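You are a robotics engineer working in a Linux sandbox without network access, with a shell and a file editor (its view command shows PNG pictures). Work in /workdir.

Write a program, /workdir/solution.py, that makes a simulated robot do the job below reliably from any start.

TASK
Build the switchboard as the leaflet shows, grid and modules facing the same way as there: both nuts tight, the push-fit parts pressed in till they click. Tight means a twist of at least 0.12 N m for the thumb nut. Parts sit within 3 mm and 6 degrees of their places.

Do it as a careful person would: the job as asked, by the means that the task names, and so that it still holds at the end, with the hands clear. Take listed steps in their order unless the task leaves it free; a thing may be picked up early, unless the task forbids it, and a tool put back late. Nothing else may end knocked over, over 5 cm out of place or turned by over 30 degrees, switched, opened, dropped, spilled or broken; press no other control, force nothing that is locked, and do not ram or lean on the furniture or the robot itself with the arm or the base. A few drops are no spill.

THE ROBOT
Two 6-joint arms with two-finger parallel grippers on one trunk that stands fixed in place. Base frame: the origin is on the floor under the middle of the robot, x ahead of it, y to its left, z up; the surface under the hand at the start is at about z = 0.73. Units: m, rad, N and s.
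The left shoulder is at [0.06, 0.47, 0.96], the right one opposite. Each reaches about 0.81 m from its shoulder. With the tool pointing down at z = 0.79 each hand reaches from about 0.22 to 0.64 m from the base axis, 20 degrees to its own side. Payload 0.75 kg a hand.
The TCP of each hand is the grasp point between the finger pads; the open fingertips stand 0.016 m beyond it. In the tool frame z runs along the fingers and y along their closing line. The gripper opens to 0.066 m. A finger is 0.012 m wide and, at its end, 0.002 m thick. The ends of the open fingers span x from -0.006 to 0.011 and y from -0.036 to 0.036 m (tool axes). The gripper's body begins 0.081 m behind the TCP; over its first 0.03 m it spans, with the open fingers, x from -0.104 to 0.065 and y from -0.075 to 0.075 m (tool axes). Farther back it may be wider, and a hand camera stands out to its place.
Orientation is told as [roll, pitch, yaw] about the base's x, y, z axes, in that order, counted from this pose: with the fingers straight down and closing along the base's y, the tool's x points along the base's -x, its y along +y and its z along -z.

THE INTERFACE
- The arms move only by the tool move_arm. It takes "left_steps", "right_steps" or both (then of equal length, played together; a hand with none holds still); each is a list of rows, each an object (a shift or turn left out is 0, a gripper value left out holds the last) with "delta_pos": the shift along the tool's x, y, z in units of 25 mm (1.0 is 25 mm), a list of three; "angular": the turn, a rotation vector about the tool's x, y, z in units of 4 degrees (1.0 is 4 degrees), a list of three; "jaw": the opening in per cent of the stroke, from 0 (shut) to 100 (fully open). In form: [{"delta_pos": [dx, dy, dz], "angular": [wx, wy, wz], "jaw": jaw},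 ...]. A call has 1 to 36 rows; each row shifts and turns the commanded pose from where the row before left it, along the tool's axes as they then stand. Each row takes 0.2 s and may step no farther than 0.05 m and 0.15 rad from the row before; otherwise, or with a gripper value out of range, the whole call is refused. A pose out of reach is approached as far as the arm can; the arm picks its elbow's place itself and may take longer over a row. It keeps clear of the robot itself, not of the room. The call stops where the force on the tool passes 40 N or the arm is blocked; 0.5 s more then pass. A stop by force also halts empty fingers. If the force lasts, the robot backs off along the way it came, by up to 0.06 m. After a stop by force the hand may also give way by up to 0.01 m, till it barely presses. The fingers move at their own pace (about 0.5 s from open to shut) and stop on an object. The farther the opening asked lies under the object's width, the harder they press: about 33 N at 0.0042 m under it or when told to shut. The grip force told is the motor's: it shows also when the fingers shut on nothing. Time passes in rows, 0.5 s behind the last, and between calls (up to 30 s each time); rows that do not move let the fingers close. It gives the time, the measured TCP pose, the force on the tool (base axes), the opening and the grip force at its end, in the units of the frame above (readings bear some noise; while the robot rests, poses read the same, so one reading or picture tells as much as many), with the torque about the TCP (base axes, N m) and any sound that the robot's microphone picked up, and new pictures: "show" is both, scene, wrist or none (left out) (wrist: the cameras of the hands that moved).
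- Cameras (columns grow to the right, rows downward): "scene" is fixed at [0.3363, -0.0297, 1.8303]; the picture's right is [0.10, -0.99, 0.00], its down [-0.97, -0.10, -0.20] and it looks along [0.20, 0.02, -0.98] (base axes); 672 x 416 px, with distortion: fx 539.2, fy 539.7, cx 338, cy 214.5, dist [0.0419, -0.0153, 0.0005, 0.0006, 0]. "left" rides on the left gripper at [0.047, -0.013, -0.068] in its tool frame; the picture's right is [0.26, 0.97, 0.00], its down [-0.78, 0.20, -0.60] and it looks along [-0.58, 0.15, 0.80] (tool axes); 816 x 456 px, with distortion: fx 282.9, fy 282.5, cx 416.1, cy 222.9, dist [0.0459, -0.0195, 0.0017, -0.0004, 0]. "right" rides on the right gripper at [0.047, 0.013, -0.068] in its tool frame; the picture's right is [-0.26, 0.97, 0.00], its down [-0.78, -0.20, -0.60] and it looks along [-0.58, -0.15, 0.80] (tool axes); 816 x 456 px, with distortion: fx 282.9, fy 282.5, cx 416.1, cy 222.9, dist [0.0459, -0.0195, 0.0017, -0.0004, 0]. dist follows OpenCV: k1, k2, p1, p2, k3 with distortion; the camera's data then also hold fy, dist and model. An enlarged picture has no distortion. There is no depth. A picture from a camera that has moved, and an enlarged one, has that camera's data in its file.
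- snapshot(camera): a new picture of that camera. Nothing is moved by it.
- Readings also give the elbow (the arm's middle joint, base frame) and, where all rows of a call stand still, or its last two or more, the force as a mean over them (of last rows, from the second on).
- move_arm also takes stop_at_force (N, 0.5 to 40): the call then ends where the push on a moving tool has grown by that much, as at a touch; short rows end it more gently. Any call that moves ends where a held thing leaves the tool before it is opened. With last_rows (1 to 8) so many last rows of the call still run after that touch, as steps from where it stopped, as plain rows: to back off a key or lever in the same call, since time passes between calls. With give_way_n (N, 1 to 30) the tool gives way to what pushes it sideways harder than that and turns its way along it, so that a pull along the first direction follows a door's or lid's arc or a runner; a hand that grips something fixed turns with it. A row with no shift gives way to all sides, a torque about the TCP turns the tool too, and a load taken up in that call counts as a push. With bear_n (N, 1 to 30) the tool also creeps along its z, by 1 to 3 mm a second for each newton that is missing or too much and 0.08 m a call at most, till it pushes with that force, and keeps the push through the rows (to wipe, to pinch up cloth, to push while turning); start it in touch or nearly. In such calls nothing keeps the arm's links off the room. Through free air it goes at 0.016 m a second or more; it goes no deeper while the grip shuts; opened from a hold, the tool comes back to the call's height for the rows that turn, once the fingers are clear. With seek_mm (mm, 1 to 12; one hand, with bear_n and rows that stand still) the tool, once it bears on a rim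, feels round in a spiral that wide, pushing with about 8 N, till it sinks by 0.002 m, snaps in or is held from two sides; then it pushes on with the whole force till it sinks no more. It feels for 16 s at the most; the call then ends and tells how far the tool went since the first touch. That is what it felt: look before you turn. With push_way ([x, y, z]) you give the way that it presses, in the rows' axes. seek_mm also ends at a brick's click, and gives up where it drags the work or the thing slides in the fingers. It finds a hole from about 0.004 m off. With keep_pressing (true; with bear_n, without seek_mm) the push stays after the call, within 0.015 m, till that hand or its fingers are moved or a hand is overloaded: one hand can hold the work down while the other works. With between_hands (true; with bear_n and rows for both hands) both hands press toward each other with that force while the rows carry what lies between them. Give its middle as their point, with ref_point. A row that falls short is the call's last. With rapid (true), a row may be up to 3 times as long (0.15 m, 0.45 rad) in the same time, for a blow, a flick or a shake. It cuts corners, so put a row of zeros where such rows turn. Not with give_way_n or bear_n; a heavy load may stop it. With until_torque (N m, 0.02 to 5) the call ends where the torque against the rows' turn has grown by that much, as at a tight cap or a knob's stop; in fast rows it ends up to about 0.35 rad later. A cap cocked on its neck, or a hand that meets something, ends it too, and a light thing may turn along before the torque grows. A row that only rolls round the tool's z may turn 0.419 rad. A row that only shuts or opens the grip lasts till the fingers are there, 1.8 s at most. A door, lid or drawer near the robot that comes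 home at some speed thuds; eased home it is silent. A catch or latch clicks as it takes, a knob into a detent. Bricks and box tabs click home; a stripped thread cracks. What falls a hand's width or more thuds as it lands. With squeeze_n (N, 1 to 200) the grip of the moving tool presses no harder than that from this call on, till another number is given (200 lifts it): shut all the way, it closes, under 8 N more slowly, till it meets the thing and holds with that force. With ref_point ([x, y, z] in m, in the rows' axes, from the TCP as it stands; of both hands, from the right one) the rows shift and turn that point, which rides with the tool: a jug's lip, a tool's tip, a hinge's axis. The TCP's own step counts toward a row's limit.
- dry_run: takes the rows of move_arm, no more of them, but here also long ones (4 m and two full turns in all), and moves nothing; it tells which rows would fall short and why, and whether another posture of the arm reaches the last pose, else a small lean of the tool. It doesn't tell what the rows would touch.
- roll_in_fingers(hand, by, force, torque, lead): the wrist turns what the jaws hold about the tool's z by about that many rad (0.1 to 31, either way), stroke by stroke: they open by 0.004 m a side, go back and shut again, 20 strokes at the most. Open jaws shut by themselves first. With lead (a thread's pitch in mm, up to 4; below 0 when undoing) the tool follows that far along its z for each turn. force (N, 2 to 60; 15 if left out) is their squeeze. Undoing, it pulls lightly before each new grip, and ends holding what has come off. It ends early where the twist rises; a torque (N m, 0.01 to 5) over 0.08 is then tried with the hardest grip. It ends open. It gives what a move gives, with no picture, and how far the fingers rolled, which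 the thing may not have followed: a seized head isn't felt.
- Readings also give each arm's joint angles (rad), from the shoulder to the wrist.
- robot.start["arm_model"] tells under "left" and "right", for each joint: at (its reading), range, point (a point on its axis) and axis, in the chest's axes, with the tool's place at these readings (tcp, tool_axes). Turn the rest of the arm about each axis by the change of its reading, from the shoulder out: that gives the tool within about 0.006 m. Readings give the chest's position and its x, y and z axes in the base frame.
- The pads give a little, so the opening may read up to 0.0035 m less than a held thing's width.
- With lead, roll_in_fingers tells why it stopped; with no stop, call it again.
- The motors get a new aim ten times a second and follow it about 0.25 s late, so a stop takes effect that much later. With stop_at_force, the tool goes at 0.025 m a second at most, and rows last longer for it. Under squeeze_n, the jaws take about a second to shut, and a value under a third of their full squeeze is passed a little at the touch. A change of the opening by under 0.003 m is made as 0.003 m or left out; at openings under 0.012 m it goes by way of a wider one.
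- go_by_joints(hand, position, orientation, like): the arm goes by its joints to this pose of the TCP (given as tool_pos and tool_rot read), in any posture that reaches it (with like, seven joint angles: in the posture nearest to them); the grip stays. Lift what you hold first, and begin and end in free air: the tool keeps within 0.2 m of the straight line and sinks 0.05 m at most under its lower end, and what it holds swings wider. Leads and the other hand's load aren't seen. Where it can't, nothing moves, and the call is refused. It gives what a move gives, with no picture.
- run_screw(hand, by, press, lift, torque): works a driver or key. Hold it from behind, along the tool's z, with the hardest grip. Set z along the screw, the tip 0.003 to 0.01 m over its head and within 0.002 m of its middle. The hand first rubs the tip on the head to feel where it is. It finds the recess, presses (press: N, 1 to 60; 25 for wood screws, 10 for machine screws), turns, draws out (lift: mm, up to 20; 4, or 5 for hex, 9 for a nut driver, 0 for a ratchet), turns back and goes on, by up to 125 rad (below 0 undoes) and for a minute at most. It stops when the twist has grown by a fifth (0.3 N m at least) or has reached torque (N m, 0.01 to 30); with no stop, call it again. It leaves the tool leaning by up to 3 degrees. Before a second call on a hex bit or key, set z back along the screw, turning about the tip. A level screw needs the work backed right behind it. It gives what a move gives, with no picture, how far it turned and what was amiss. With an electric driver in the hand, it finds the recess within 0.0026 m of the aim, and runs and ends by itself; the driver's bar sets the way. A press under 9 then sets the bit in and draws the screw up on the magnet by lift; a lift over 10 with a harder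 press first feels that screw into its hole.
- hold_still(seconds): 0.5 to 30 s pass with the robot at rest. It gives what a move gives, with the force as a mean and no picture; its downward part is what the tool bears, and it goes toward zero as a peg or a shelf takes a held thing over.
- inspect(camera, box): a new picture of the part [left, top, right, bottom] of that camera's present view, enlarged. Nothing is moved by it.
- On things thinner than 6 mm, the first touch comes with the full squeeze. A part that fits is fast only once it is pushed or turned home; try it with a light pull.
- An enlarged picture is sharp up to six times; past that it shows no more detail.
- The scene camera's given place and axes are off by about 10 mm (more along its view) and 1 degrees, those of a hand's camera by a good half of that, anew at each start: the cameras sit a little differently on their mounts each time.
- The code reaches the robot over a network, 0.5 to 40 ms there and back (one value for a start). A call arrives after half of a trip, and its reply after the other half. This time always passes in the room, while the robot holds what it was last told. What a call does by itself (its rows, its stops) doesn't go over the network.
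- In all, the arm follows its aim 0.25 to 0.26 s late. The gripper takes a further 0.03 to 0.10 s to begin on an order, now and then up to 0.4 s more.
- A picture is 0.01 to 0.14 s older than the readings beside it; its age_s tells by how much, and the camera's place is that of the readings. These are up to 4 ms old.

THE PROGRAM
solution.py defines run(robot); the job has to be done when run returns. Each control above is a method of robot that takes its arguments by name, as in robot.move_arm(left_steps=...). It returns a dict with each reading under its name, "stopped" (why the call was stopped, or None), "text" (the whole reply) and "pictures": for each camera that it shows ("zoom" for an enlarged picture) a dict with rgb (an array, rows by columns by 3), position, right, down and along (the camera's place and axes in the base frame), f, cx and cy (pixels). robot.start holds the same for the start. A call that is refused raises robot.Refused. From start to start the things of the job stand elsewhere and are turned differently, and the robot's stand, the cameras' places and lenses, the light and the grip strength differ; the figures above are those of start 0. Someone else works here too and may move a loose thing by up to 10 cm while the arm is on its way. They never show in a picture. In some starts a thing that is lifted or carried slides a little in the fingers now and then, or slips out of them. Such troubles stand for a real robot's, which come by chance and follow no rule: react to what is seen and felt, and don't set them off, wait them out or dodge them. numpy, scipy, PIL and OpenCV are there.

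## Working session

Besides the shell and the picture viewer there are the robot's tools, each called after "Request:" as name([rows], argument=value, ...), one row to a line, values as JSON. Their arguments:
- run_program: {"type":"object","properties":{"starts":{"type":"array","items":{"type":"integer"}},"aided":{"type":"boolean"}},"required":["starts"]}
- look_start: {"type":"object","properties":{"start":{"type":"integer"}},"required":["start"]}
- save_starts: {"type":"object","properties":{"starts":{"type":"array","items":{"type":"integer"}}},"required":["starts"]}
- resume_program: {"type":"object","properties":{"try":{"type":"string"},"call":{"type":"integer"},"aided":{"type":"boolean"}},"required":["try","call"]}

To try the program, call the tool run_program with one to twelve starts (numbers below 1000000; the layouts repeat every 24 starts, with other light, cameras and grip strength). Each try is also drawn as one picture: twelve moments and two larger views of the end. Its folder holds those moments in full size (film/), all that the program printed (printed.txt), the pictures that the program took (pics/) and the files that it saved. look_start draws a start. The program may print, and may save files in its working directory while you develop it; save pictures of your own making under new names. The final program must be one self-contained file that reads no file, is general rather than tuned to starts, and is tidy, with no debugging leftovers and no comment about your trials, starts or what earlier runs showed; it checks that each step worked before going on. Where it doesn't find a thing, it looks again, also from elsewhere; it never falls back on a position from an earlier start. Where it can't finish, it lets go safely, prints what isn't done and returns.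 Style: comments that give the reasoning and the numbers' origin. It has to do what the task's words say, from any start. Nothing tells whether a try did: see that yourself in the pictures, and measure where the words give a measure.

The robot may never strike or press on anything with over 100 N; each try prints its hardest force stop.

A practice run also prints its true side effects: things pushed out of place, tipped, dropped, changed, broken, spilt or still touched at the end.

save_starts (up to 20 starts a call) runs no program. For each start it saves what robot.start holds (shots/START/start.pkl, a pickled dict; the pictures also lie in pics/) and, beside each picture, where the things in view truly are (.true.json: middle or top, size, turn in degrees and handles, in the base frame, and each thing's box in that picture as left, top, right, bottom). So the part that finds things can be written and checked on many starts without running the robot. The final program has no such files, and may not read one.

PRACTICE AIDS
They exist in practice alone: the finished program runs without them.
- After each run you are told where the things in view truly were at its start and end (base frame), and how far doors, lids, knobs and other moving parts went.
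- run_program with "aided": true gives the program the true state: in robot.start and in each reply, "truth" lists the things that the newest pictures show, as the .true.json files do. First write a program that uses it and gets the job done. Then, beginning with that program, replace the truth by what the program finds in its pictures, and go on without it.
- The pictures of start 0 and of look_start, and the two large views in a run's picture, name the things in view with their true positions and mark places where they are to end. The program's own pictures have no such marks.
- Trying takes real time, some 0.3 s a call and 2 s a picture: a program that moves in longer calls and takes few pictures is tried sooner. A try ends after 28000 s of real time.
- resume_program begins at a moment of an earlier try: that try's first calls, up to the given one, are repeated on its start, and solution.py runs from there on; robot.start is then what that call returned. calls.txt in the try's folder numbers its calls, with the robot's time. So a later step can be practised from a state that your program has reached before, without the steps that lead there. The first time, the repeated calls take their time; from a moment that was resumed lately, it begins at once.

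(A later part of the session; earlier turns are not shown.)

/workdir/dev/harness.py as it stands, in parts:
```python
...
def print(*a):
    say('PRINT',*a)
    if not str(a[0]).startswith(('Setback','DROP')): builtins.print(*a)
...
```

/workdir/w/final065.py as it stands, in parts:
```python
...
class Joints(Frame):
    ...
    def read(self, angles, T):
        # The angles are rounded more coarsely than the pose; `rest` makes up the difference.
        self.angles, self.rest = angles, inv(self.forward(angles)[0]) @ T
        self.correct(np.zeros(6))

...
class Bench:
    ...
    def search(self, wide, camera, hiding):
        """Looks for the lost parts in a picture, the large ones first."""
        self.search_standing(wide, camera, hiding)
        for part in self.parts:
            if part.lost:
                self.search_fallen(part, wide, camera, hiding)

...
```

```bash
cd /workdir && cat > w/pf.py <<'EOF'
import re,sys
for r in sys.argv[1:]:
    print(r)
    for b in re.split(r'\n(?= *\d+ +[\d.]+ ## )',open(f'runs/{r}/out.txt').read()):
        m=re.match(r' *(\d+) +[\d.]+ ## (press (cover|knob)|insert \w+ knob)',b)
        if m:
            tail=b[b.rfind(' land '):];out=[]
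            for l in tail.split('\n'):
                k=re.search(r'tip \[(.*?)\].* F \[(.*?)\]',l)
                if 'go_by_joints' in l or 'heard' in l: out.append(l.split('heard:')[-1].strip().upper())
                elif 'squeeze' in l: break
                elif k:
                    t=[float(v) for v in k[1].split()];F=[float(v) for v in k[2].split()]
                    if not out: t0=t
                    out.append('%d(%d,%d)'%(F[2],F[0],F[1]))
            rel=re.findall(r'REL \w+ (\[.*?\])',b)
            print(' ',m[1],m[2],' '.join(out),'| slid %.1f %.1f'%(t[0]-t0[0],t[1]-t0[1]) if out else '',re.sub(' +',' ',rel[-1]) if rel else '')
EOF
python w/pf.py $(cd runs; ls -d 066_* 064_*) 2>&1 | cut -c1-230
```

```text
064_start126
  1259 press cover 1(0,1) 1(1,1) 14(1,1) 15(0,0) 15(1,1) 18(0,0) 20(-1,-2) SNAP 24(-2,-2) -3(0,0) | slid 0.0 -0.5 [ 0.4 0.1 -0.2 -0.1 -0. 0.1]
  1309 insert right knob 1(0,0) 2(-5,-9) 2(-6,-9) 6(-2,-6) SNAP 11(0,-2) | slid -0.5 -0.2 [-0. 0.1 -0. -0. 0. -0. ]
064_start127
  1139 press cover 2(0,-1) 2(0,-1) 6(-1,-2) 10(0,1) 13(0,-1) 16(1,1) 18(0,2) SNAP 21(1,2) -1(0,0) | slid 0.4 0.8 [ 0.8 0.5 -0.1 -0.1 -0. -0. ]
  1180 insert right knob 1(-4,-6) 5(-7,-9) 5(-6,-9) 7(0,0) 10(0,1) SNAP 13(0,2) | slid 0.0 -1.2 [ 0. 0. -0. -0. 0. 0.]
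064_start128
  1249 press cover 2(0,0) 1(0,1) 10(1,1) 10(-2,-1) 18(0,0) 19(0,0) 19(0,-1) SNAP 21(0,1) -1(1,0) | slid 0.2 -0.4 [ 0.8 0.8 -0. -0. -0. -0. ]
  1305 insert right knob 0(-1,0) 7(0,2) 7(0,1) 7(-1,0) SNAP 15(1,3) | slid 0.4 -0.3 [ 0.1 0. -0. -0. -0. 0. ]
064_start129
  1350 press cover 5(-1,0) 5(-1,-1) 12(0,0) 14(0,-2) 15(0,-1) 18(-1,-3) SNAP 20(0,-1) -2(0,0) | slid 1.9 0.6 [ 0.8 0.7 -0. -0.1 -0. -0.1]
  1399 insert right knob 1(1,0) 1(1,0) 2(0,0) 9(0,0) 11(-1,-2) 15(-1,-1) 18(-1,-1) SNAP 23(1,0) | slid 0.1 0.6 [-0.1 0. -0. -0. -0. 0. ]
064_start130
  1558 press cover 2(0,2) 1(0,0) 14(1,3) 14(0,1) 18(2,3) 19(-3,-3) SNAP 21(-2,-1) -1(0,0) | slid 1.5 1.8 [ 0.6 0.6 0.1 -0. -0. 0.1]
  1605 insert right knob 1(0,0) 4(0,0) POP 3(-1,0) | slid 0.2 0.1 [ 0.2 -0.1 1.2 -0.4 -0. 0. ]
  1627 press cover 2(-2,-2) 1(0,-2) 7(-3,-3) 11(-1,0) SNAP 21(0,1) POP -2(0,0) | slid 1.3 2.0 [ 0.7 0.5 -0. -0. 0. 0.1]
  1652 press cover 1(1,1) 1(0,0) 13(-1,0) 16(0,1) 18(-2,-2) 19(0,1) SNAP 28(1,1) -1(0,0) | slid 0.7 1.4 [ 0.6 0.5 -0. -0. 0. 0.1]
  1680 press knob 2(0,-3) 2(0,-2) 6(-2,-3) POP 10(-2,0) -1(0,0) | slid 0.7 0.1 [-0.3 -0. 1.5 -0.2 0. -0. ]
  1701 press cover 3(0,-1) 2(-2,0) 15(0,0) 17(0,0) 20(-2,-3) SNAP 21(-2,-4) -2(0,0) | slid 1.4 1.7 [ 0.5 0.5 -0. -0.1 0. 0.1]
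  1725 press knob 3(0,0) 2(0,0) SNAP 14(1,-1) -1(0,0) | slid 0.7 0.8 [ 0. -0. 0. -0. 0. 0.]
064_start131
  1232 press cover 1(-1,-4) 2(-2,-3) 4(0,-1) 10(-1,-1) 14(-1,-1) 17(-1,0) 20(-1,-1) SNAP 21(-1,1) -2(0,0) | slid 0.2 -0.4 [ 0.9 0.7 -0. -0.1 -0. 0.1]
  1280 insert right knob 1(-3,-5) 4(0,0) 4(0,1) 11(1,1) SNAP 12(0,-4) | slid -0.4 -0.3 [ 0. -0.1 -0. 0. 0. -0. ]
064_start132
  1309 press cover 1(0,2) 2(-1,1) 9(0,0) 15(0,0) 17(-1,3) SNAP 17(0,-1) -1(0,1) | slid 1.4 -0.5 [ 0.5 -0.5 0. 0.1 -0. -0.1]
  1352 insert right knob 1(0,-1) 0(-1,0) 0(0,-1) 14(2,3) 16(1,0) 17(1,2) SNAP 17(0,2) | slid -0.1 0.5 [ 0.1 0.1 -0. -0. -0. -0. ]
064_start133
  1151 press cover 0(0,0) 0(2,-2) 6(0,0) 16(1,-1) 17(-2,3) 17(-1,2) SNAP 20(0,0) -1(0,0) | slid 1.4 -1.4 [ 0.4 -0.2 -0. -0.1 -0.1 -0.2]
  1204 insert right knob 0(0,-2) 1(2,2) 1(2,2) 10(-5,-6) 14(-2,-4) 21(-2,-3) SNAP 22(-2,-4) | slid 0.4 0.5 [ 0.1 0.1 -0. -0. -0. -0. ]
064_start134
  1245 press cover 1(1,1) 0(1,1) 9(0,1) 10(0,2) 14(0,0) 17(1,3) 19(0,0) SNAP 20(2,5) -1(0,-1) | slid 0.5 -0.1 [ 1. 0.6 -0. -0.1 -0. -0. ]
  1283 insert right knob 2(-3,-5) -1(5,5) 4(-7,-8) 4(-6,-7) 7(-3,-5) SNAP 17(2,2) | slid 0.4 -1.2 [ 0. 0. -0. -0. -0. 0.]
064_start135
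  1361 press cover 0(0,0) 1(0,0) 8(0,0) 11(-1,0) 18(1,3) SNAP 20(1,4) -1(0,1) | slid 1.0 0.0 [ 0.7 -0.6 -0. 0.1 -0. 0. ]
  1412 insert right knob 3(-1,-2) 6(-7,-10) 7(-7,-10) 9(0,-1) 10(-1,-2) 15(-1,-3) 17(0,-1) SNAP 23(0,0) | slid -0.3 -0.7 [ 0. 0.1 -0. -0. 0. -0. ]
064_start136
  1218 press cover 1(0,1) 2(1,1) 13(2,3) 14(2,3) 16(-1,-1) 18(0,-1) SNAP 18(0,0) -1(0,0) | slid 0.3 -0.6 [ 0.7 0.1 -0.1 -0.1 -0. 0.3]
  1268 insert right knob   
  1342 insert right knob 1(0,0) 12(0,0) 11(0,-2) 11(-2,-3) 13(0,0) 16(-1,-1) SNAP 22(0,-1) | slid -0.4 -0.6 [ 0.1 0.1 -0. -0. -0. 0. ]
064_start137
  1402 press cover 3(-2,2) 3(-1,2) 6(0,0) 11(-1,3) 15(-3,1) 17(-1,0) SNAP 20(0,1) POP -2(0,0) | slid 0.6 -0.1 [ 0.4 0.6 -0.1 -0.6 -0.1 -0. ]
  1446 press cover 2(0,-1) 3(1,-1) 15(0,0) 14(-2,1) 15(-1,4) 18(0,0) SNAP 22(-1,1) -1(0,1) | slid 0.4 -1.3 [ 0.4 0.5 -0.1 -0.1 -0. 0.2]
  1486 insert right knob 0(-3,-5) 3(-4,-6) 2(-2,-5) 14(-2,-1) 12(1,0) 17(-1,-1) SNAP 18(-2,-3) | slid 0.1 -0.3 [-0. -0. -0. -0. 0. 0.]
066_start141
  1394 press cover 3(1,3) 3(1,4) 7(-3,-3) 14(0,0) 14(-1,-3) 18(-2,-3) 19(-1,-2) SNAP 23(-2,-3) -1(0,0) | slid 0.3 0.0 [ 0.8 -0.5 -0.1 0. -0.1 0. ]
  1441 insert right knob 1(1,0) 1(-4,-6) 0(-4,-7) 4(-2,-3) 14(1,0) SNAP 15(-1,-3) | slid 0.3 -0.8 [-0.1 0. -0.1 0. 0. 0. ]
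066_start142
  1260 press cover 3(0,-1) 2(1,-1) 7(0,-1) 11(0,0) 15(0,0) 17(0,0) 20(0,0) SNAP 21(1,-4) -1(0,1) | slid -0.3 -0.2 [ 0.2 -0.4 0. 0. -0. -0.2]
  1303 insert right knob 0(-3,-4) 2(-4,-7) 1(-4,-6) 5(0,-2) SNAP 12(3,4) | slid 0.2 -0.8 [-0. 0.1 -0. -0. 0. -0. ]
066_start143
  1201 press cover 1(0,-1) 1(0,0) 6(0,1) 10(-1,0) 18(0,3) 18(0,2) 19(0,2) SNAP 19(2,5) -1(0,0) | slid 0.3 0.2 [ 0.8 -0.3 -0. 0. -0. 0. ]
  1249 insert right knob 1(0,0) 10(0,0) 10(0,0) 13(-3,-3) SNAP 12(-1,-2) | slid 0.5 0.1 [ 0.1 -0. -0. -0. -0. -0. ]
066_start145
  1252 press cover 2(-2,-3) 2(-2,-3) 9(-1,-2) 12(-3,-3) 15(-3,-5) 18(-4,-5) 19(-1,-1) SNAP 23(-4,-4) -2(0,0) | slid 1.0 1.0 [ 0.6 0.4 -0.2 -0.1 -0. -0. ]
  1312 insert right knob 1(-5,-3) 3(-6,-7) 1(-6,-7) 5(-3,-3) SNAP 12(-3,-3) | slid -0.4 0.0 [-0.1 0.1 -0. -0. 0. -0. ]
066_start149
  1207 press cover 1(0,1) 2(0,1) 7(-2,0) 10(-1,-1) 14(-1,0) 17(0,0) 21(1,0) SNAP 23(0,1) -1(0,-1) | slid 0.4 -0.2 [ 0.9 -0.3 -0.1 0. -0. 0.1]
  1260 insert right knob 1(0,0) 4(-2,0) 4(0,0) 12(0,0) SNAP 18(0,1) | slid 0.4 0.5 [-0. 0. -0. -0. 0. 0.]
066_start150
  1279 press cover 2(0,0) 2(0,-1) 14(1,-1) 13(0,0) 13(-1,0) 17(-1,0) SNAP 17(2,-6) 0(1,-2) | slid 0.6 -1.1 [ 0.3 0.5 -0.1 -0.1 -0. 0.1]
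  1333 insert right knob 2(-3,-6) 6(-7,-10) 6(-7,-10) 6(-1,-4) 10(0,0) SNAP 14(0,-2) | slid 0.1 -0.8 [ 0. 0. -0. -0. 0. -0.]
066_start151
  1125 press cover 3(-2,4) 2(-2,4) 6(0,0) 9(-1,2) 15(-1,1) 18(-2,2) SNAP 20(-4,3) -1(0,0) | slid 0.1 -0.3 [ 0.3 -0.7 0. -0. -0. -0. ]
  1175 insert right knob 1(0,0) 12(1,1) 12(1,1) 13(0,-1) 14(0,0) 16(-2,-3) 18(0,0) SNAP 20(1,0) | slid -0.3 -0.8 [ 0.1 -0. -0.1 0. 0. -0. ]
066_start152
  1317 press cover 1(0,1) 1(0,1) 5(0,0) 11(0,-1) 15(0,0) 18(-1,-3) SNAP 20(1,0) -1(1,0) | slid 0.2 -0.3 [ 0.8 -0.1 -0.1 0.1 -0. 0.1]
  1385 insert right knob 2(-1,0) 3(-2,-5) 2(-3,-4) 6(0,-1) 9(0,0) 15(0,0) SNAP 18(-2,-3) | slid 0.5 0.8 [-0.1 0. -0. -0. 0. -0. ]
066_start153
  1410 press cover 3(-2,-3) 3(-1,-3) 6(0,-1) 16(2,0) 16(0,-2) 18(0,0) 20(0,-1) SNAP 22(0,-1) -2(0,0) | slid 1.5 1.8 [ 0.9 0.6 -0.1 -0. -0.1 -0.1]
  1469 insert right knob 0(-2,-5) 3(-5,-8) 3(-7,-8) 6(-2,-4) 11(0,-1) SNAP 20(2,0) | slid 0.5 -0.3 [-0.1 0.1 -0.1 0. 0. 0. ]
066_start154
  1530 press cover 2(0,0) 3(1,0) 10(0,-1) 13(0,0) SNAP 18(1,0) -1(0,0) | slid 1.0 0.5 [ 0.8 0.5 0. -0. -0. 0.1]
  1586 insert right knob 0(0,0) 12(0,0) 12(0,1) 13(0,0) 13(-2,-3) SNAP 17(-2,-2) | slid -0.1 0.4 [ 0. -0. -0. -0. 0. -0.]
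066_start155
  1219 press cover 1(0,0) 0(0,0) 4(-1,-1) 10(-2,-2) 13(0,0) 16(1,3) 19(0,2) SNAP 20(0,3) -2(0,0) | slid -0.3 -0.4 [ 0.6 -0.3 -0. 0. -0. 0.1]
  1264 insert right knob 1(0,-1) 12(0,1) 12(0,1) 13(-2,-1) 12(0,0) 15(0,0) 19(-1,-1) SNAP 21(0,-1) | slid 0.0 0.7 [ 0. 0. -0. -0. 0. -0.]
066_start156
  1262 press cover 3(-1,0) 3(-1,0) 5(0,0) 10(-1,0) 15(-2,1) 17(1,0) SNAP 20(0,0) 0(0,0) | slid 1.0 -0.8 [ 0.5 -0.5 0.1 0. -0. -0.1]
  1315 insert right knob 1(0,0) POP 2(0,0) | slid -0.1 -0.2 [ 0.3 -0. 0.7 -0.3 -0.1 0. ]
  1348 press cover 1(0,-1) 1(0,0) 6(0,0) 13(-2,1) 16(-2,4) 18(-1,0) SNAP 20(0,0) -1(0,0) | slid 0.3 -0.7 [ 0.2 -0.5 -0. 0. -0. -0.1]
  1376 press knob 1(0,0) 2(0,0) POP 9(-1,-1) -1(0,0) | slid 0.4 0.5 [ 0.3 0. 0.7 -0.3 0.1 0. ]
  1403 press cover 1(0,-1) 1(0,-1) 8(-2,2) 14(0,1) 17(0,0) 20(0,-1) SNAP 27(0,-1) -1(-1,1) | slid 0.4 -0.7 [ 0.1 -0.5 -0. 0. -0. -0.1]
  1430 press knob 2(0,0) 1(0,0) 5(1,0) POP 10(-3,-2) -1(0,0) | slid 1.0 1.0 [-0.1 0.6 0. -0. -0. 0. ]
  1464 press cover 3(0,0) 3(0,1) 13(0,2) 17(0,0) 20(0,0) SNAP 22(-2,3) -1(0,-1) | slid 0.8 -1.2 [ 0.1 -0.4 -0.1 0. -0. -0.1]
  1490 press knob 3(0,0) 3(0,0) 8(-1,-1) 12(-1,-1) 17(-2,-2) SNAP 17(0,1) -1(0,1) | slid -0.4 -0.5 [ 0. 0. -0. -0. 0. 0.]
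```

```bash
cd /workdir && cat src/*.py > solution.py && awk 'length>130' solution.py | wc -l && python -m py_compile solution.py && rm -rf __pycache__ && wc solution.py && ls src && grep -n -i -E "truth|open\(|imwrite|np\.save|pickle|debug|trial|start [0-9]" solution.py | head -20; cp solution.py w/final067.py
```

```text
0
  2191  15182 114635 solution.py
00_head.py
10_shape.py
15_parts.py
20_vision.py
25_search.py
30_chart.py
40_arm.py
50_grasp.py
60_bench.py
64_plan.py
68_hands.py
70_build.py
90_run.py
```

```bash
cd /workdir && diff w/final065.py solution.py; cat src/00_head.py; cat src/90_run.py
```

```text
257a258
> SHADED = (WHITE, (85, 93, 108))  # in the hand's shadow a white top can be darker than the table round it
439c440
< def looks_of(paint, light):
---
> def looks_of(paint, light, under_hand=False):
441c442,443
<     paints = [paint] + [np.where((paint == plain).all(-1, keepdims=True), other, paint) for plain, other in LOOKS]
---
>     looks = [*LOOKS, SHADED] if under_hand else LOOKS
>     paints = [paint] + [np.where((paint == plain).all(-1, keepdims=True), other, paint) for plain, other in looks]
467c469,470
<         jumps = np.array([contrast(*look[:2]) for look in looks_of(paint, light)])
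---
>         under_hand = norm(self.about - eye) < 0.16  # a part is taken from 0.14 m off the hand camera
>         jumps = np.array([contrast(*look[:2]) for look in looks_of(paint, light, under_hand)])
"""Builds the switchboard in the leaflet's order: terminal bars, grid, thumb nuts, modules, cover, knob.

The sockets leave half a millimetre of play, while the arms' readings and the cameras' given places are off
by several. So the program keeps a chart of all poses and errors, and corrects it with every picture by
fitting models of the parts and the fingers to their edges. A held part is lined up with its socket in one
and the same picture, and pressed until its click is heard; a nut is turned until the wrist feels its torque.

Before each move the whole table is surveyed anew. What has been shifted or has slipped out of the fingers
is looked for, set upright and taken again; what is heard to pop loose is pressed home again.
"""
import collections
import functools
import itertools

import cv2
import numpy as np
from scipy.linalg import block_diag
from scipy.spatial import ConvexHull, cKDTree
from scipy.spatial.transform import Rotation

MM = 0.001
DEG = np.pi / 180
TABLE = 0.73  # height of the table top, from the task
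UP = np.array([0.0, 0.0, 1.0])
AXES = np.kron(np.eye(3), [[1], [-1]]) + 0.0


# --------------------------------------------------------------------------------------
# Poses are 4 x 4 matrices; a twist is (shift, rotation vector) about a named point.
# --------------------------------------------------------------------------------------

def turn(vector):
    return cv2.Rodrigues(np.asarray(vector, float))[0]


def turn_of(R):
    return Rotation.from_matrix(R[:3, :3]).as_rotvec()


def rx(a):
    c, s = np.cos(a), np.sin(a)
    return np.array([[1.0, 0, 0], [0, c, -s], [0, s, c]])


def ry(a):
    c, s = np.cos(a), np.sin(a)
    return np.array([[c, 0, s], [0, 1.0, 0], [-s, 0, c]])


def rz(a):
    c, s = np.cos(a), np.sin(a)
    return np.array([[c, -s, 0], [s, c, 0], [0, 0, 1.0]])


def pose(p=(0, 0, 0), R=None):
    T = np.eye(4)
    T[:3, 3] = p
    if R is not None:
        T[:3, :3] = R
    return T


def inv(T):
    return pose(-T[:3, :3].T @ T[:3, 3], T[:3, :3].T)


def apply(T, points):
    return np.asarray(points, float) @ T[:3, :3].T + T[:3, 3]


def raised(T, dz):
    return pose(UP * dz) @ T


def twist_pose(twist, about):
    R = turn(twist[3:])
    return pose(about + twist[:3] - R @ about, R)


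def twist_of(D, about):
    return np.r_[apply(D, about) - about, turn_of(D)]


def yaw_of(T):
    return np.arctan2(T[1, 0] - T[0, 1], T[0, 0] + T[1, 1])


def tilt_of(T):
    return np.arccos(np.clip(T[2, 2], -1, 1))


def wrap(angle, period=2 * np.pi):
    return (angle + period / 2) % period - period / 2


def norm(v):
    return np.linalg.norm(v, axis=-1)


def unit(v):
    return v / np.maximum(norm(v), 1e-12)[..., None]


def spread_of(mm, degrees):
    """A twist's standard deviations, each given for all three axes or axis by axis."""
    return np.r_[np.ones(3) * mm * MM, np.ones(3) * degrees * DEG]


def lattice(low, high, pace):
    return np.array(list(itertools.product(*[np.linspace(a, b, int(np.ceil((b - a) / pace)) + 1) for a, b in zip(low, high)])))


def flat(T):
    """The pose of a part that stands on the table under T."""
    return pose((T[0, 3], T[1, 3], TABLE), rz(yaw_of(T)))


def stands(T):
    return tilt_of(T) < 3 * DEG and T[2, 3] < TABLE + 2 * MM


def on_table(mm, degrees):
    return spread_of((mm, mm, 0.05), (0.05, 0.05, degrees))


def run(robot):
    builder = Builder(robot)
    try:
        builder.prepare()
        builder.build()
    except (Setback, robot.Refused) as error:
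        print(f"Stopped: {error}.")
    finally:
        builder.retire()
    print("Not done: " + ", ".join(kind for kind, _ in builder.to_do) if builder.to_do else "The switchboard is built.")
```

Request:
run_program(starts=[157,158,159,160,161,162,163,164,165,166,167,168])

```text
start 157: the program ran to its end; ended at 1325 s after 1332 calls; force stops 0; side effects: none; picture: runs/067_start157/film.png
truly, at the start (base frame, m): switchboard case middle [0.624, 0.0, 0.755], turned -100.0 degrees; module grid middle [0.722, 0.231, 0.737], turned -89.0 degrees; red terminal bar middle [0.433, -0.014, 0.738], turned -72.0 degrees; black terminal bar middle [0.508, -0.064, 0.738], turned -89.0 degrees; thumb nut middle [0.463, -0.086, 0.735], turned -71.0 degrees; thumb nut middle [0.412, -0.12, 0.735], turned -94.0 degrees; pilot module middle [0.547, -0.253, 0.746], turned -102.0 degrees; switch module middle [0.615, 0.359, 0.747], turned -86.0 degrees; switch module middle [0.467, 0.262, 0.747], turned -108.0 degrees; fan regulator middle [0.559, -0.174, 0.749], turned -85.0 degrees; fuse module middle [0.512, -0.337, 0.746], turned -82.0 degrees; switch module middle [0.607, 0.226, 0.747], turned -105.0 degrees; outlet module middle [0.385, 0.269, 0.745], turned -105.0 degrees; outlet module middle [0.396, 0.172, 0.745], turned -80.0 degrees; switch module middle [0.488, 0.026, 0.747], turned -97.0 degrees; regulator knob middle [0.368, -0.192, 0.737], turned -91.0 degrees
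truly, at the end (base frame, m): switchboard case middle [0.344, 0.004, 0.755], turned -92.0 degrees; module grid middle [0.345, 0.005, 0.773], turned -92.0 degrees; pilot module middle [0.382, 0.066, 0.774], turned -92.0 degrees; switch module middle [0.308, -0.056, 0.775], turned -92.0 degrees; switch module middle [0.312, 0.068, 0.775], turned -92.0 degrees; fan regulator middle [0.379, -0.022, 0.777], turned -92.0 degrees; fuse module middle [0.378, -0.059, 0.775], turned -92.0 degrees; switch module middle [0.381, 0.04, 0.775], turned -92.0 degrees; outlet module middle [0.309, -0.019, 0.773], turned -92.0 degrees; outlet module middle [0.311, 0.03, 0.773], turned -92.0 degrees; switch module middle [0.38, 0.015, 0.775], turned -92.0 degrees; regulator knob middle [0.379, -0.022, 0.795], turned -61.0 degrees; cover plate middle [0.344, 0.004, 0.777], turned -92.0 degrees
Setback: the nut is not where it was.
A part has popped loose.
The switchboard is built.

start 158: the program ran to its end; ended at 1237 s after 1259 calls; force stops 0; side effects: none; picture: runs/067_start158/film.png
truly, at the start (base frame, m): switchboard case middle [0.636, -0.009, 0.755], turned -100.0 degrees; module grid middle [0.685, 0.221, 0.737], turned -93.0 degrees; red terminal bar middle [0.496, 0.043, 0.738], turned -75.0 degrees; black terminal bar middle [0.452, -0.05, 0.738], turned -92.0 degrees; thumb nut middle [0.451, -0.133, 0.735], turned -91.0 degrees; thumb nut middle [0.497, -0.222, 0.735], turned -91.0 degrees; pilot module middle [0.545, -0.285, 0.746], turned -65.0 degrees; switch module middle [0.515, 0.323, 0.747], turned -64.0 degrees; switch module middle [0.552, 0.262, 0.747], turned -104.0 degrees; fan regulator middle [0.548, -0.202, 0.749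], turned -102.0 degrees; fuse module middle [0.469, -0.314, 0.746], turned -104.0 degrees; switch module middle [0.491, 0.153, 0.747], turned -79.0 degrees; outlet module middle [0.41, 0.226, 0.745], turned -120.0 degrees; outlet module middle [0.417, 0.113, 0.745], turned -117.0 degrees; switch module middle [0.558, 0.17, 0.747], turned -90.0 degrees; regulator knob middle [0.388, -0.13, 0.737], turned -113.0 degrees
truly, at the end (base frame, m): switchboard case middle [0.352, 0.004, 0.755], turned -91.0 degrees; module grid middle [0.352, 0.005, 0.773], turned -91.0 degrees; thumb nut middle [0.35, -0.082, 0.775], turned -60.0 degrees; pilot module middle [0.389, 0.067, 0.774], turned -91.0 degrees; switch module middle [0.388, 0.015, 0.775], turned -92.0 degrees; switch module middle [0.316, -0.057, 0.775], turned -92.0 degrees; fan regulator middle [0.387, -0.022, 0.777], turned -91.0 degrees; fuse module middle [0.386, -0.058, 0.775], turned -91.0 degrees; switch module middle [0.388, 0.041, 0.775], turned -91.0 degrees; outlet module middle [0.317, -0.019, 0.773], turned -92.0 degrees; outlet module middle [0.318, 0.03, 0.773], turned -91.0 degrees; switch module middle [0.319, 0.068, 0.775], turned -91.0 degrees; regulator knob middle [0.387, -0.022, 0.795], turned -84.0 degrees; cover plate middle [0.352, 0.004, 0.777], turned -91.0 degrees
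The switchboard is built.

start 159: the program ran to its end; ended at 1395 s after 1390 calls; force stops 0; side effects: none; picture: runs/067_start159/film.png
truly, at the start (base frame, m): switchboard case middle [0.632, 0.016, 0.755], turned -90.0 degrees; module grid middle [0.698, 0.234, 0.737], turned -90.0 degrees; red terminal bar middle [0.455, 0.069, 0.738], turned -93.0 degrees; black terminal bar middle [0.513, -0.002, 0.738], turned -98.0 degrees; thumb nut middle [0.425, -0.039, 0.735], turned -98.0 degrees; thumb nut middle [0.574, -0.25, 0.735], turned -93.0 degrees; pilot module middle [0.546, -0.144, 0.746], turned -102.0 degrees; switch module middle [0.647, 0.361, 0.747], turned -89.0 degrees; switch module middle [0.507, 0.175, 0.747], turned -114.0 degrees; fan regulator middle [0.433, -0.112, 0.749], turned -69.0 degrees; fuse module middle [0.52, -0.327, 0.746], turned -96.0 degrees; switch module middle [0.54, 0.247, 0.747], turned -72.0 degrees; outlet module middle [0.466, 0.317, 0.745], turned -54.0 degrees; outlet module middle [0.435, 0.142, 0.745], turned -99.0 degrees; switch module middle [0.511, 0.072, 0.747], turned -98.0 degrees; regulator knob middle [0.49, -0.279, 0.737], turned -92.0 degrees
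truly, at the end (base frame, m): switchboard case middle [0.35, -0.002, 0.755], turned -89.0 degrees; module grid middle [0.35, -0.001, 0.773], turned -89.0 degrees; pilot module middle [0.385, 0.062, 0.774], turned -89.0 degrees; switch module middle [0.316, -0.064, 0.775], turned -90.0 degrees; switch module middle [0.385, 0.036, 0.775], turned -89.0 degrees; fan regulator middle [0.386, -0.027, 0.777], turned -89.0 degrees; fuse module middle [0.386, -0.063, 0.775], turned -90.0 degrees; switch module middle [0.385, 0.01, 0.775], turned -89.0 degrees; outlet module middle [0.315, 0.023, 0.773], turned -89.0 degrees; outlet module middle [0.316, -0.026, 0.773], turned -90.0 degrees; switch module middle [0.315, 0.061, 0.775], turned -89.0 degrees; regulator knob middle [0.386, -0.027, 0.795], turned -62.0 degrees; cover plate middle [0.35, -0.002, 0.777], turned -89.0 degrees
The switchboard is built.

start 160: the program ran to its end; ended at 1357 s after 1368 calls; force stops 0; side effects: none; picture: runs/067_start160/film.png
truly, at the start (base frame, m): switchboard case middle [0.601, -0.021, 0.755], turned -92.0 degrees; module grid middle [0.702, 0.229, 0.737], turned -84.0 degrees; red terminal bar middle [0.443, 0.04, 0.738], turned -95.0 degrees; black terminal bar middle [0.476, -0.08, 0.738], turned -71.0 degrees; thumb nut middle [0.462, -0.153, 0.735], turned -92.0 degrees; thumb nut middle [0.433, -0.196, 0.735], turned -112.0 degrees; pilot module middle [0.567, -0.29, 0.746], turned -87.0 degrees; switch module middle [0.548, 0.321, 0.747], turned -81.0 degrees; switch module middle [0.584, 0.255, 0.747], turned -91.0 degrees; fan regulator middle [0.549, -0.184, 0.749], turned -84.0 degrees; fuse module middle [0.493, -0.328, 0.746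], turned -95.0 degrees; switch module middle [0.555, 0.204, 0.747], turned -99.0 degrees; outlet module middle [0.396, 0.178, 0.745], turned -87.0 degrees; outlet module middle [0.466, 0.247, 0.745], turned -76.0 degrees; switch module middle [0.502, 0.122, 0.747], turned -97.0 degrees; regulator knob middle [0.487, -0.283, 0.737], turned -110.0 degrees
truly, at the end (base frame, m): switchboard case middle [0.345, -0.006, 0.755], turned -92.0 degrees; module grid middle [0.344, -0.005, 0.773], turned -92.0 degrees; thumb nut middle [0.342, -0.092, 0.775], turned -90.0 degrees; pilot module middle [0.381, 0.056, 0.774], turned -91.0 degrees; switch module middle [0.38, 0.03, 0.775], turned -92.0 degrees; switch module middle [0.307, -0.067, 0.775], turned -92.0 degrees; fan regulator middle [0.378, -0.032, 0.777], turned -91.0 degrees; fuse module middle [0.377, -0.069, 0.775], turned -92.0 degrees; switch module middle [0.38, 0.005, 0.775], turned -92.0 degrees; outlet module middle [0.31, 0.02, 0.773], turned -92.0 degrees; outlet module middle [0.309, -0.029, 0.773], turned -92.0 degrees; switch module middle [0.311, 0.058, 0.775], turned -91.0 degrees; regulator knob middle [0.378, -0.032, 0.795], turned -81.0 degrees; cover plate middle [0.345, -0.006, 0.777], turned -92.0 degrees
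A part has popped loose.
The switchboard is built.

start 161: the program ran to its end; ended at 1285 s after 1236 calls; force stops 0; side effects: none; picture: runs/067_start161/film.png
truly, at the start (base frame, m): switchboard case middle [0.644, -0.015, 0.755], turned -112.0 degrees; module grid middle [0.708, 0.269, 0.737], turned -80.0 degrees; red terminal bar middle [0.458, 0.054, 0.738], turned -95.0 degrees; black terminal bar middle [0.458, -0.026, 0.738], turned -101.0 degrees; thumb nut middle [0.462, -0.129, 0.735], turned -62.0 degrees; thumb nut middle [0.508, -0.218, 0.735], turned -59.0 degrees; pilot module middle [0.561, -0.259, 0.746], turned -92.0 degrees; switch module middle [0.542, 0.314, 0.747], turned -115.0 degrees; switch module middle [0.505, 0.254, 0.747], turned -74.0 degrees; fan regulator middle [0.563, -0.202, 0.749], turned -89.0 degrees; fuse module middle [0.533, -0.342, 0.746], turned -110.0 degrees; switch module middle [0.57, 0.217, 0.747], turned -86.0 degrees; outlet module middle [0.408, 0.275, 0.745], turned -69.0 degrees; outlet module middle [0.477, 0.184, 0.745], turned -51.0 degrees; switch module middle [0.494, 0.121, 0.747], turned -91.0 degrees; regulator knob middle [0.477, -0.297, 0.737], turned -55.0 degrees
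truly, at the end (base frame, m): switchboard case middle [0.354, 0.012, 0.755], turned -92.0 degrees; module grid middle [0.354, 0.012, 0.773], turned -92.0 degrees; pilot module middle [0.391, 0.074, 0.774], turned -91.0 degrees; switch module middle [0.322, 0.076, 0.775], turned -92.0 degrees; switch module middle [0.391, 0.048, 0.775], turned -92.0 degrees; fan regulator middle [0.388, -0.015, 0.777], turned -91.0 degrees; fuse module middle [0.387, -0.051, 0.775], turned -92.0 degrees; switch module middle [0.317, -0.049, 0.775], turned -93.0 degrees; outlet module middle [0.318, -0.011, 0.773], turned -92.0 degrees; outlet module middle [0.32, 0.038, 0.773], turned -92.0 degrees; switch module middle [0.39, 0.022, 0.775], turned -92.0 degrees; regulator knob middle [0.388, -0.015, 0.795], turned -26.0 degrees; cover plate middle [0.354, 0.012, 0.777], turned -92.0 degrees
The switchboard is built.

start 162: the program ran to its end; ended at 1261 s after 1226 calls; force stops 0; side effects: none; picture: runs/067_start162/film.png
truly, at the start (base frame, m): switchboard case middle [0.633, -0.004, 0.755], turned -94.0 degrees; module grid middle [0.69, 0.26, 0.737], turned -95.0 degrees; red terminal bar middle [0.481, 0.041, 0.738], turned -71.0 degrees; black terminal bar middle [0.525, -0.092, 0.738], turned -92.0 degrees; thumb nut middle [0.566, -0.151, 0.735], turned -99.0 degrees; thumb nut middle [0.429, -0.171, 0.735], turned -75.0 degrees; pilot module middle [0.585, -0.253, 0.746], turned -79.0 degrees; switch module middle [0.548, 0.345, 0.747], turned -94.0 degrees; switch module middle [0.468, 0.271, 0.747], turned -63.0 degrees; fan regulator middle [0.437, -0.058, 0.749], turned -124.0 degrees; fuse module middle [0.496, -0.322, 0.746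], turned -117.0 degrees; switch module middle [0.572, 0.21, 0.747], turned -80.0 degrees; outlet module middle [0.371, 0.176, 0.745], turned -75.0 degrees; outlet module middle [0.492, 0.167, 0.745], turned -59.0 degrees; switch module middle [0.5, 0.101, 0.747], turned -97.0 degrees; regulator knob middle [0.505, -0.175, 0.737], turned -116.0 degrees
truly, at the end (base frame, m): switchboard case middle [0.359, 0.0, 0.755], turned -92.0 degrees; module grid middle [0.358, 0.001, 0.773], turned -92.0 degrees; thumb nut middle [0.356, -0.086, 0.775], turned -59.0 degrees; pilot module middle [0.395, 0.063, 0.774], turned -91.0 degrees; switch module middle [0.325, 0.065, 0.775], turned -92.0 degrees; switch module middle [0.394, 0.011, 0.775], turned -92.0 degrees; fan regulator middle [0.393, -0.026, 0.777], turned -92.0 degrees; fuse module middle [0.391, -0.062, 0.775], turned -92.0 degrees; switch module middle [0.321, -0.06, 0.775], turned -92.0 degrees; outlet module middle [0.323, -0.022, 0.773], turned -92.0 degrees; outlet module middle [0.324, 0.027, 0.773], turned -92.0 degrees; switch module middle [0.394, 0.037, 0.775], turned -92.0 degrees; regulator knob middle [0.393, -0.026, 0.795], turned -85.0 degrees; cover plate middle [0.359, 0.0, 0.777], turned -92.0 degrees
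The switchboard is built.

start 163: the program ran to its end; ended at 1315 s after 1340 calls; force stops 0; side effects: none; picture: runs/067_start163/film.png
truly, at the start (base frame, m): switchboard case middle [0.605, -0.004, 0.755], turned -99.0 degrees; module grid middle [0.689, 0.252, 0.737], turned -87.0 degrees; red terminal bar middle [0.443, 0.052, 0.738], turned -87.0 degrees; black terminal bar middle [0.457, -0.036, 0.738], turned -88.0 degrees; thumb nut middle [0.424, -0.11, 0.735], turned -105.0 degrees; thumb nut middle [0.486, -0.111, 0.735], turned -83.0 degrees; pilot module middle [0.587, -0.288, 0.746], turned -105.0 degrees; switch module middle [0.472, 0.264, 0.747], turned -114.0 degrees; switch module middle [0.483, 0.216, 0.747], turned -94.0 degrees; fan regulator middle [0.58, -0.183, 0.749], turned -70.0 degrees; fuse module middle [0.499, -0.333, 0.746], turned -74.0 degrees; switch module middle [0.498, 0.146, 0.747], turned -65.0 degrees; outlet module middle [0.389, 0.215, 0.745], turned -81.0 degrees; outlet module middle [0.391, 0.136, 0.745], turned -112.0 degrees; switch module middle [0.573, 0.14, 0.747], turned -95.0 degrees; regulator knob middle [0.401, -0.238, 0.737], turned -123.0 degrees
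truly, at the end (base frame, m): switchboard case middle [0.343, 0.001, 0.755], turned -91.0 degrees; module grid middle [0.344, 0.002, 0.773], turned -91.0 degrees; thumb nut middle [0.341, -0.085, 0.775], turned -95.0 degrees; pilot module middle [0.38, 0.064, 0.774], turned -91.0 degrees; switch module middle [0.31, 0.065, 0.775], turned -91.0 degrees; switch module middle [0.379, 0.038, 0.775], turned -91.0 degrees; fan regulator middle [0.378, -0.025, 0.777], turned -92.0 degrees; fuse module middle [0.377, -0.061, 0.775], turned -91.0 degrees; switch module middle [0.379, 0.012, 0.775], turned -92.0 degrees; outlet module middle [0.309, 0.027, 0.773], turned -91.0 degrees; outlet module middle [0.308, -0.022, 0.773], turned -92.0 degrees; switch module middle [0.307, -0.06, 0.775], turned -91.0 degrees; regulator knob middle [0.378, -0.025, 0.795], turned -93.0 degrees; cover plate middle [0.343, 0.001, 0.777], turned -91.0 degrees
Setback: the outlet is not where it was.
The switchboard is built.

start 164: the program ran to its end; ended at 1241 s after 1217 calls; force stops 0; side effects: none; picture: runs/067_start164/film.png
truly, at the start (base frame, m): switchboard case middle [0.604, 0.009, 0.755], turned -95.0 degrees; module grid middle [0.694, 0.26, 0.737], turned -100.0 degrees; red terminal bar middle [0.453, 0.017, 0.738], turned -58.0 degrees; black terminal bar middle [0.451, -0.086, 0.738], turned -121.0 degrees; thumb nut middle [0.482, -0.149, 0.735], turned -121.0 degrees; thumb nut middle [0.396, -0.144, 0.735], turned -61.0 degrees; pilot module middle [0.568, -0.28, 0.746], turned -97.0 degrees; switch module middle [0.564, 0.33, 0.747], turned -107.0 degrees; switch module middle [0.561, 0.267, 0.747], turned -96.0 degrees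; fan regulator middle [0.546, -0.166, 0.749], turned -91.0 degrees; fuse module middle [0.454, -0.318, 0.746], turned -107.0 degrees; switch module middle [0.504, 0.156, 0.747], turned -73.0 degrees; outlet module middle [0.484, 0.309, 0.745], turned -119.0 degrees; outlet module middle [0.362, 0.098, 0.745], turned -79.0 degrees; switch module middle [0.568, 0.173, 0.747], turned -84.0 degrees; regulator knob middle [0.386, -0.201, 0.737], turned -113.0 degrees
truly, at the end (base frame, m): switchboard case middle [0.366, 0.003, 0.755], turned -89.0 degrees; module grid middle [0.366, 0.004, 0.773], turned -90.0 degrees; pilot module middle [0.401, 0.067, 0.774], turned -89.0 degrees; switch module middle [0.331, -0.059, 0.775], turned -90.0 degrees; switch module middle [0.331, 0.066, 0.775], turned -89.0 degrees; fan regulator middle [0.401, -0.021, 0.777], turned -90.0 degrees; fuse module middle [0.401, -0.058, 0.775], turned -89.0 degrees; switch module middle [0.401, 0.041, 0.775], turned -90.0 degrees; outlet module middle [0.331, -0.021, 0.773], turned -90.0 degrees; outlet module middle [0.331, 0.028, 0.773], turned -90.0 degrees; switch module middle [0.401, 0.015, 0.775], turned -90.0 degrees; regulator knob middle [0.401, -0.021, 0.795], turned -83.0 degrees; cover plate middle [0.366, 0.003, 0.777], turned -89.0 degrees
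The switchboard is built.

start 165: the program ran to its end; ended at 1358 s after 1354 calls; force stops 0; side effects: none; picture: runs/067_start165/film.png
truly, at the start (base frame, m): switchboard case middle [0.62, -0.022, 0.755], turned -90.0 degrees; module grid middle [0.699, 0.235, 0.737], turned -86.0 degrees; red terminal bar middle [0.462, 0.097, 0.738], turned -106.0 degrees; black terminal bar middle [0.506, -0.074, 0.738], turned -71.0 degrees; thumb nut middle [0.578, -0.168, 0.735], turned -74.0 degrees; thumb nut middle [0.455, -0.186, 0.735], turned -74.0 degrees; pilot module middle [0.558, -0.217, 0.746], turned -117.0 degrees; switch module middle [0.503, 0.205, 0.747], turned -94.0 degrees; switch module middle [0.504, 0.266, 0.747], turned -52.0 degrees; fan regulator middle [0.436, -0.054, 0.749], turned -127.0 degrees; fuse module middle [0.477, -0.317, 0.746], turned -108.0 degrees; switch module middle [0.57, 0.205, 0.747], turned -65.0 degrees; outlet module middle [0.383, 0.168, 0.745], turned -57.0 degrees; outlet module middle [0.359, 0.095, 0.745], turned -101.0 degrees; switch module middle [0.457, 0.031, 0.747], turned -79.0 degrees; regulator knob middle [0.473, -0.225, 0.737], turned -80.0 degrees
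truly, at the end (base frame, m): switchboard case middle [0.344, -0.006, 0.755], turned -88.0 degrees; module grid middle [0.345, -0.006, 0.773], turned -88.0 degrees; thumb nut middle [0.347, -0.092, 0.775], turned -112.0 degrees; pilot module middle [0.378, 0.058, 0.774], turned -87.0 degrees; switch module middle [0.378, 0.032, 0.775], turned -88.0 degrees; switch module middle [0.308, 0.056, 0.775], turned -88.0 degrees; fan regulator middle [0.38, -0.03, 0.777], turned -88.0 degrees; fuse module middle [0.381, -0.067, 0.775], turned -88.0 degrees; switch module middle [0.379, 0.006, 0.775], turned -88.0 degrees; outlet module middle [0.31, -0.031, 0.773], turned -89.0 degrees; outlet module middle [0.309, 0.018, 0.773], turned -88.0 degrees; switch module middle [0.311, -0.069, 0.775], turned -89.0 degrees; regulator knob middle [0.38, -0.03, 0.795], turned -45.0 degrees; cover plate middle [0.344, -0.006, 0.777], turned -88.0 degrees
Setback: the cover is not where it was.
The switchboard is built.

start 166: the program ran to its end; ended at 1289 s after 1283 calls; force stops 0; side effects: none; picture: runs/067_start166/film.png
truly, at the start (base frame, m): switchboard case middle [0.642, -0.02, 0.755], turned -99.0 degrees; module grid middle [0.692, 0.22, 0.737], turned -88.0 degrees; red terminal bar middle [0.482, 0.067, 0.738], turned -124.0 degrees; black terminal bar middle [0.45, -0.018, 0.738], turned -105.0 degrees; thumb nut middle [0.423, -0.114, 0.735], turned -64.0 degrees; thumb nut middle [0.467, -0.151, 0.735], turned -127.0 degrees; pilot module middle [0.561, -0.27, 0.746], turned -91.0 degrees; switch module middle [0.553, 0.33, 0.747], turned -63.0 degrees; switch module middle [0.479, 0.216, 0.747], turned -128.0 degrees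; fan regulator middle [0.537, -0.178, 0.749], turned -93.0 degrees; fuse module middle [0.539, -0.357, 0.746], turned -90.0 degrees; switch module middle [0.55, 0.201, 0.747], turned -80.0 degrees; outlet module middle [0.441, 0.299, 0.745], turned -82.0 degrees; outlet module middle [0.432, 0.149, 0.745], turned -112.0 degrees; switch module middle [0.547, 0.133, 0.747], turned -82.0 degrees; regulator knob middle [0.509, -0.267, 0.737], turned -89.0 degrees
truly, at the end (base frame, m): switchboard case middle [0.351, -0.002, 0.755], turned -91.0 degrees; module grid middle [0.352, -0.001, 0.773], turned -91.0 degrees; thumb nut middle [0.35, -0.088, 0.775], turned -44.0 degrees; pilot module middle [0.388, 0.061, 0.774], turned -91.0 degrees; switch module middle [0.387, 0.009, 0.775], turned -91.0 degrees; switch module middle [0.316, -0.063, 0.775], turned -91.0 degrees; fan regulator middle [0.387, -0.027, 0.777], turned -91.0 degrees; fuse module middle [0.386, -0.064, 0.775], turned -91.0 degrees; switch module middle [0.318, 0.062, 0.775], turned -91.0 degrees; outlet module middle [0.318, 0.024, 0.773], turned -91.0 degrees; outlet module middle [0.317, -0.025, 0.773], turned -91.0 degrees; switch module middle [0.388, 0.035, 0.775], turned -91.0 degrees; regulator knob middle [0.387, -0.027, 0.795], turned -2.0 degrees; cover plate middle [0.351, -0.002, 0.777], turned -91.0 degrees
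Setback: the nut is not where it was.
The switchboard is built.

start 167: the program ran to its end; ended at 1270 s after 1217 calls; force stops 0; side effects: none; picture: runs/067_start167/film.png
truly, at the start (base frame, m): switchboard case middle [0.636, -0.017, 0.755], turned -109.0 degrees; module grid middle [0.7, 0.25, 0.737], turned -88.0 degrees; red terminal bar middle [0.443, -0.022, 0.738], turned -119.0 degrees; black terminal bar middle [0.497, -0.041, 0.738], turned -91.0 degrees; thumb nut middle [0.481, -0.152, 0.735], turned -99.0 degrees; thumb nut middle [0.436, -0.102, 0.735], turned -115.0 degrees; pilot module middle [0.55, -0.257, 0.746], turned -83.0 degrees; switch module middle [0.491, 0.276, 0.747], turned -77.0 degrees; switch module middle [0.584, 0.271, 0.747], turned -89.0 degrees; fan regulator middle [0.57, -0.186, 0.749], turned -94.0 degrees; fuse module middle [0.566, -0.31, 0.746], turned -98.0 degrees; switch module middle [0.488, 0.224, 0.747], turned -98.0 degrees; outlet module middle [0.386, 0.234, 0.745], turned -117.0 degrees; outlet module middle [0.376, 0.147, 0.745], turned -106.0 degrees; switch module middle [0.458, 0.063, 0.747], turned -117.0 degrees; regulator knob middle [0.432, -0.256, 0.737], turned -97.0 degrees
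truly, at the end (base frame, m): switchboard case middle [0.348, 0.006, 0.755], turned -91.0 degrees; module grid middle [0.348, 0.007, 0.773], turned -91.0 degrees; thumb nut middle [0.347, -0.08, 0.775], turned -115.0 degrees; pilot module middle [0.384, 0.069, 0.774], turned -90.0 degrees; switch module middle [0.384, 0.043, 0.775], turned -90.0 degrees; switch module middle [0.312, -0.055, 0.775], turned -91.0 degrees; fan regulator middle [0.383, -0.019, 0.777], turned -91.0 degrees; fuse module middle [0.382, -0.056, 0.775], turned -91.0 degrees; switch module middle [0.314, 0.07, 0.775], turned -91.0 degrees; outlet module middle [0.313, -0.017, 0.773], turned -91.0 degrees; outlet module middle [0.314, 0.032, 0.773], turned -91.0 degrees; switch module middle [0.383, 0.018, 0.775], turned -91.0 degrees; regulator knob middle [0.383, -0.019, 0.795], turned -6.0 degrees; cover plate middle [0.348, 0.006, 0.777], turned -91.0 degrees
The switchboard is built.

start 168: the program ran to its end; ended at 1312 s after 1297 calls; force stops 0; side effects: none; picture: runs/067_start168/film.png
truly, at the start (base frame, m): switchboard case middle [0.618, -0.027, 0.755], turned -86.0 degrees; module grid middle [0.72, 0.209, 0.737], turned -91.0 degrees; red terminal bar middle [0.621, 0.185, 0.738], turned -91.0 degrees; black terminal bar middle [0.507, -0.08, 0.738], turned -78.0 degrees; thumb nut middle [0.452, -0.103, 0.735], turned -54.0 degrees; thumb nut middle [0.414, -0.075, 0.735], turned -117.0 degrees; pilot module middle [0.586, -0.262, 0.746], turned -91.0 degrees; switch module middle [0.495, 0.268, 0.747], turned -85.0 degrees; switch module middle [0.601, 0.3, 0.747], turned -117.0 degrees; fan regulator middle [0.57, -0.196, 0.749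], turned -95.0 degrees; fuse module middle [0.575, -0.311, 0.746], turned -105.0 degrees; switch module middle [0.575, 0.25, 0.747], turned -89.0 degrees; outlet module middle [0.412, 0.257, 0.745], turned -94.0 degrees; outlet module middle [0.497, 0.189, 0.745], turned -114.0 degrees; switch module middle [0.496, 0.121, 0.747], turned -99.0 degrees; regulator knob middle [0.357, -0.144, 0.737], turned -107.0 degrees
truly, at the end (base frame, m): switchboard case middle [0.35, -0.006, 0.755], turned -91.0 degrees; module grid middle [0.35, -0.005, 0.773], turned -91.0 degrees; thumb nut middle [0.349, -0.092, 0.775], turned -16.0 degrees; pilot module middle [0.386, 0.057, 0.774], turned -91.0 degrees; switch module middle [0.385, 0.031, 0.775], turned -91.0 degrees; switch module middle [0.314, -0.067, 0.775], turned -92.0 degrees; fan regulator middle [0.384, -0.032, 0.777], turned -91.0 degrees; fuse module middle [0.384, -0.068, 0.775], turned -91.0 degrees; switch module middle [0.385, 0.005, 0.775], turned -91.0 degrees; outlet module middle [0.314, -0.029, 0.773], turned -91.0 degrees; outlet module middle [0.315, 0.02, 0.773], turned -91.0 degrees; switch module middle [0.316, 0.058, 0.775], turned -91.0 degrees; regulator knob middle [0.384, -0.032, 0.795], turned -78.0 degrees; cover plate middle [0.35, -0.006, 0.777], turned -91.0 degrees
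The switchboard is built.
```

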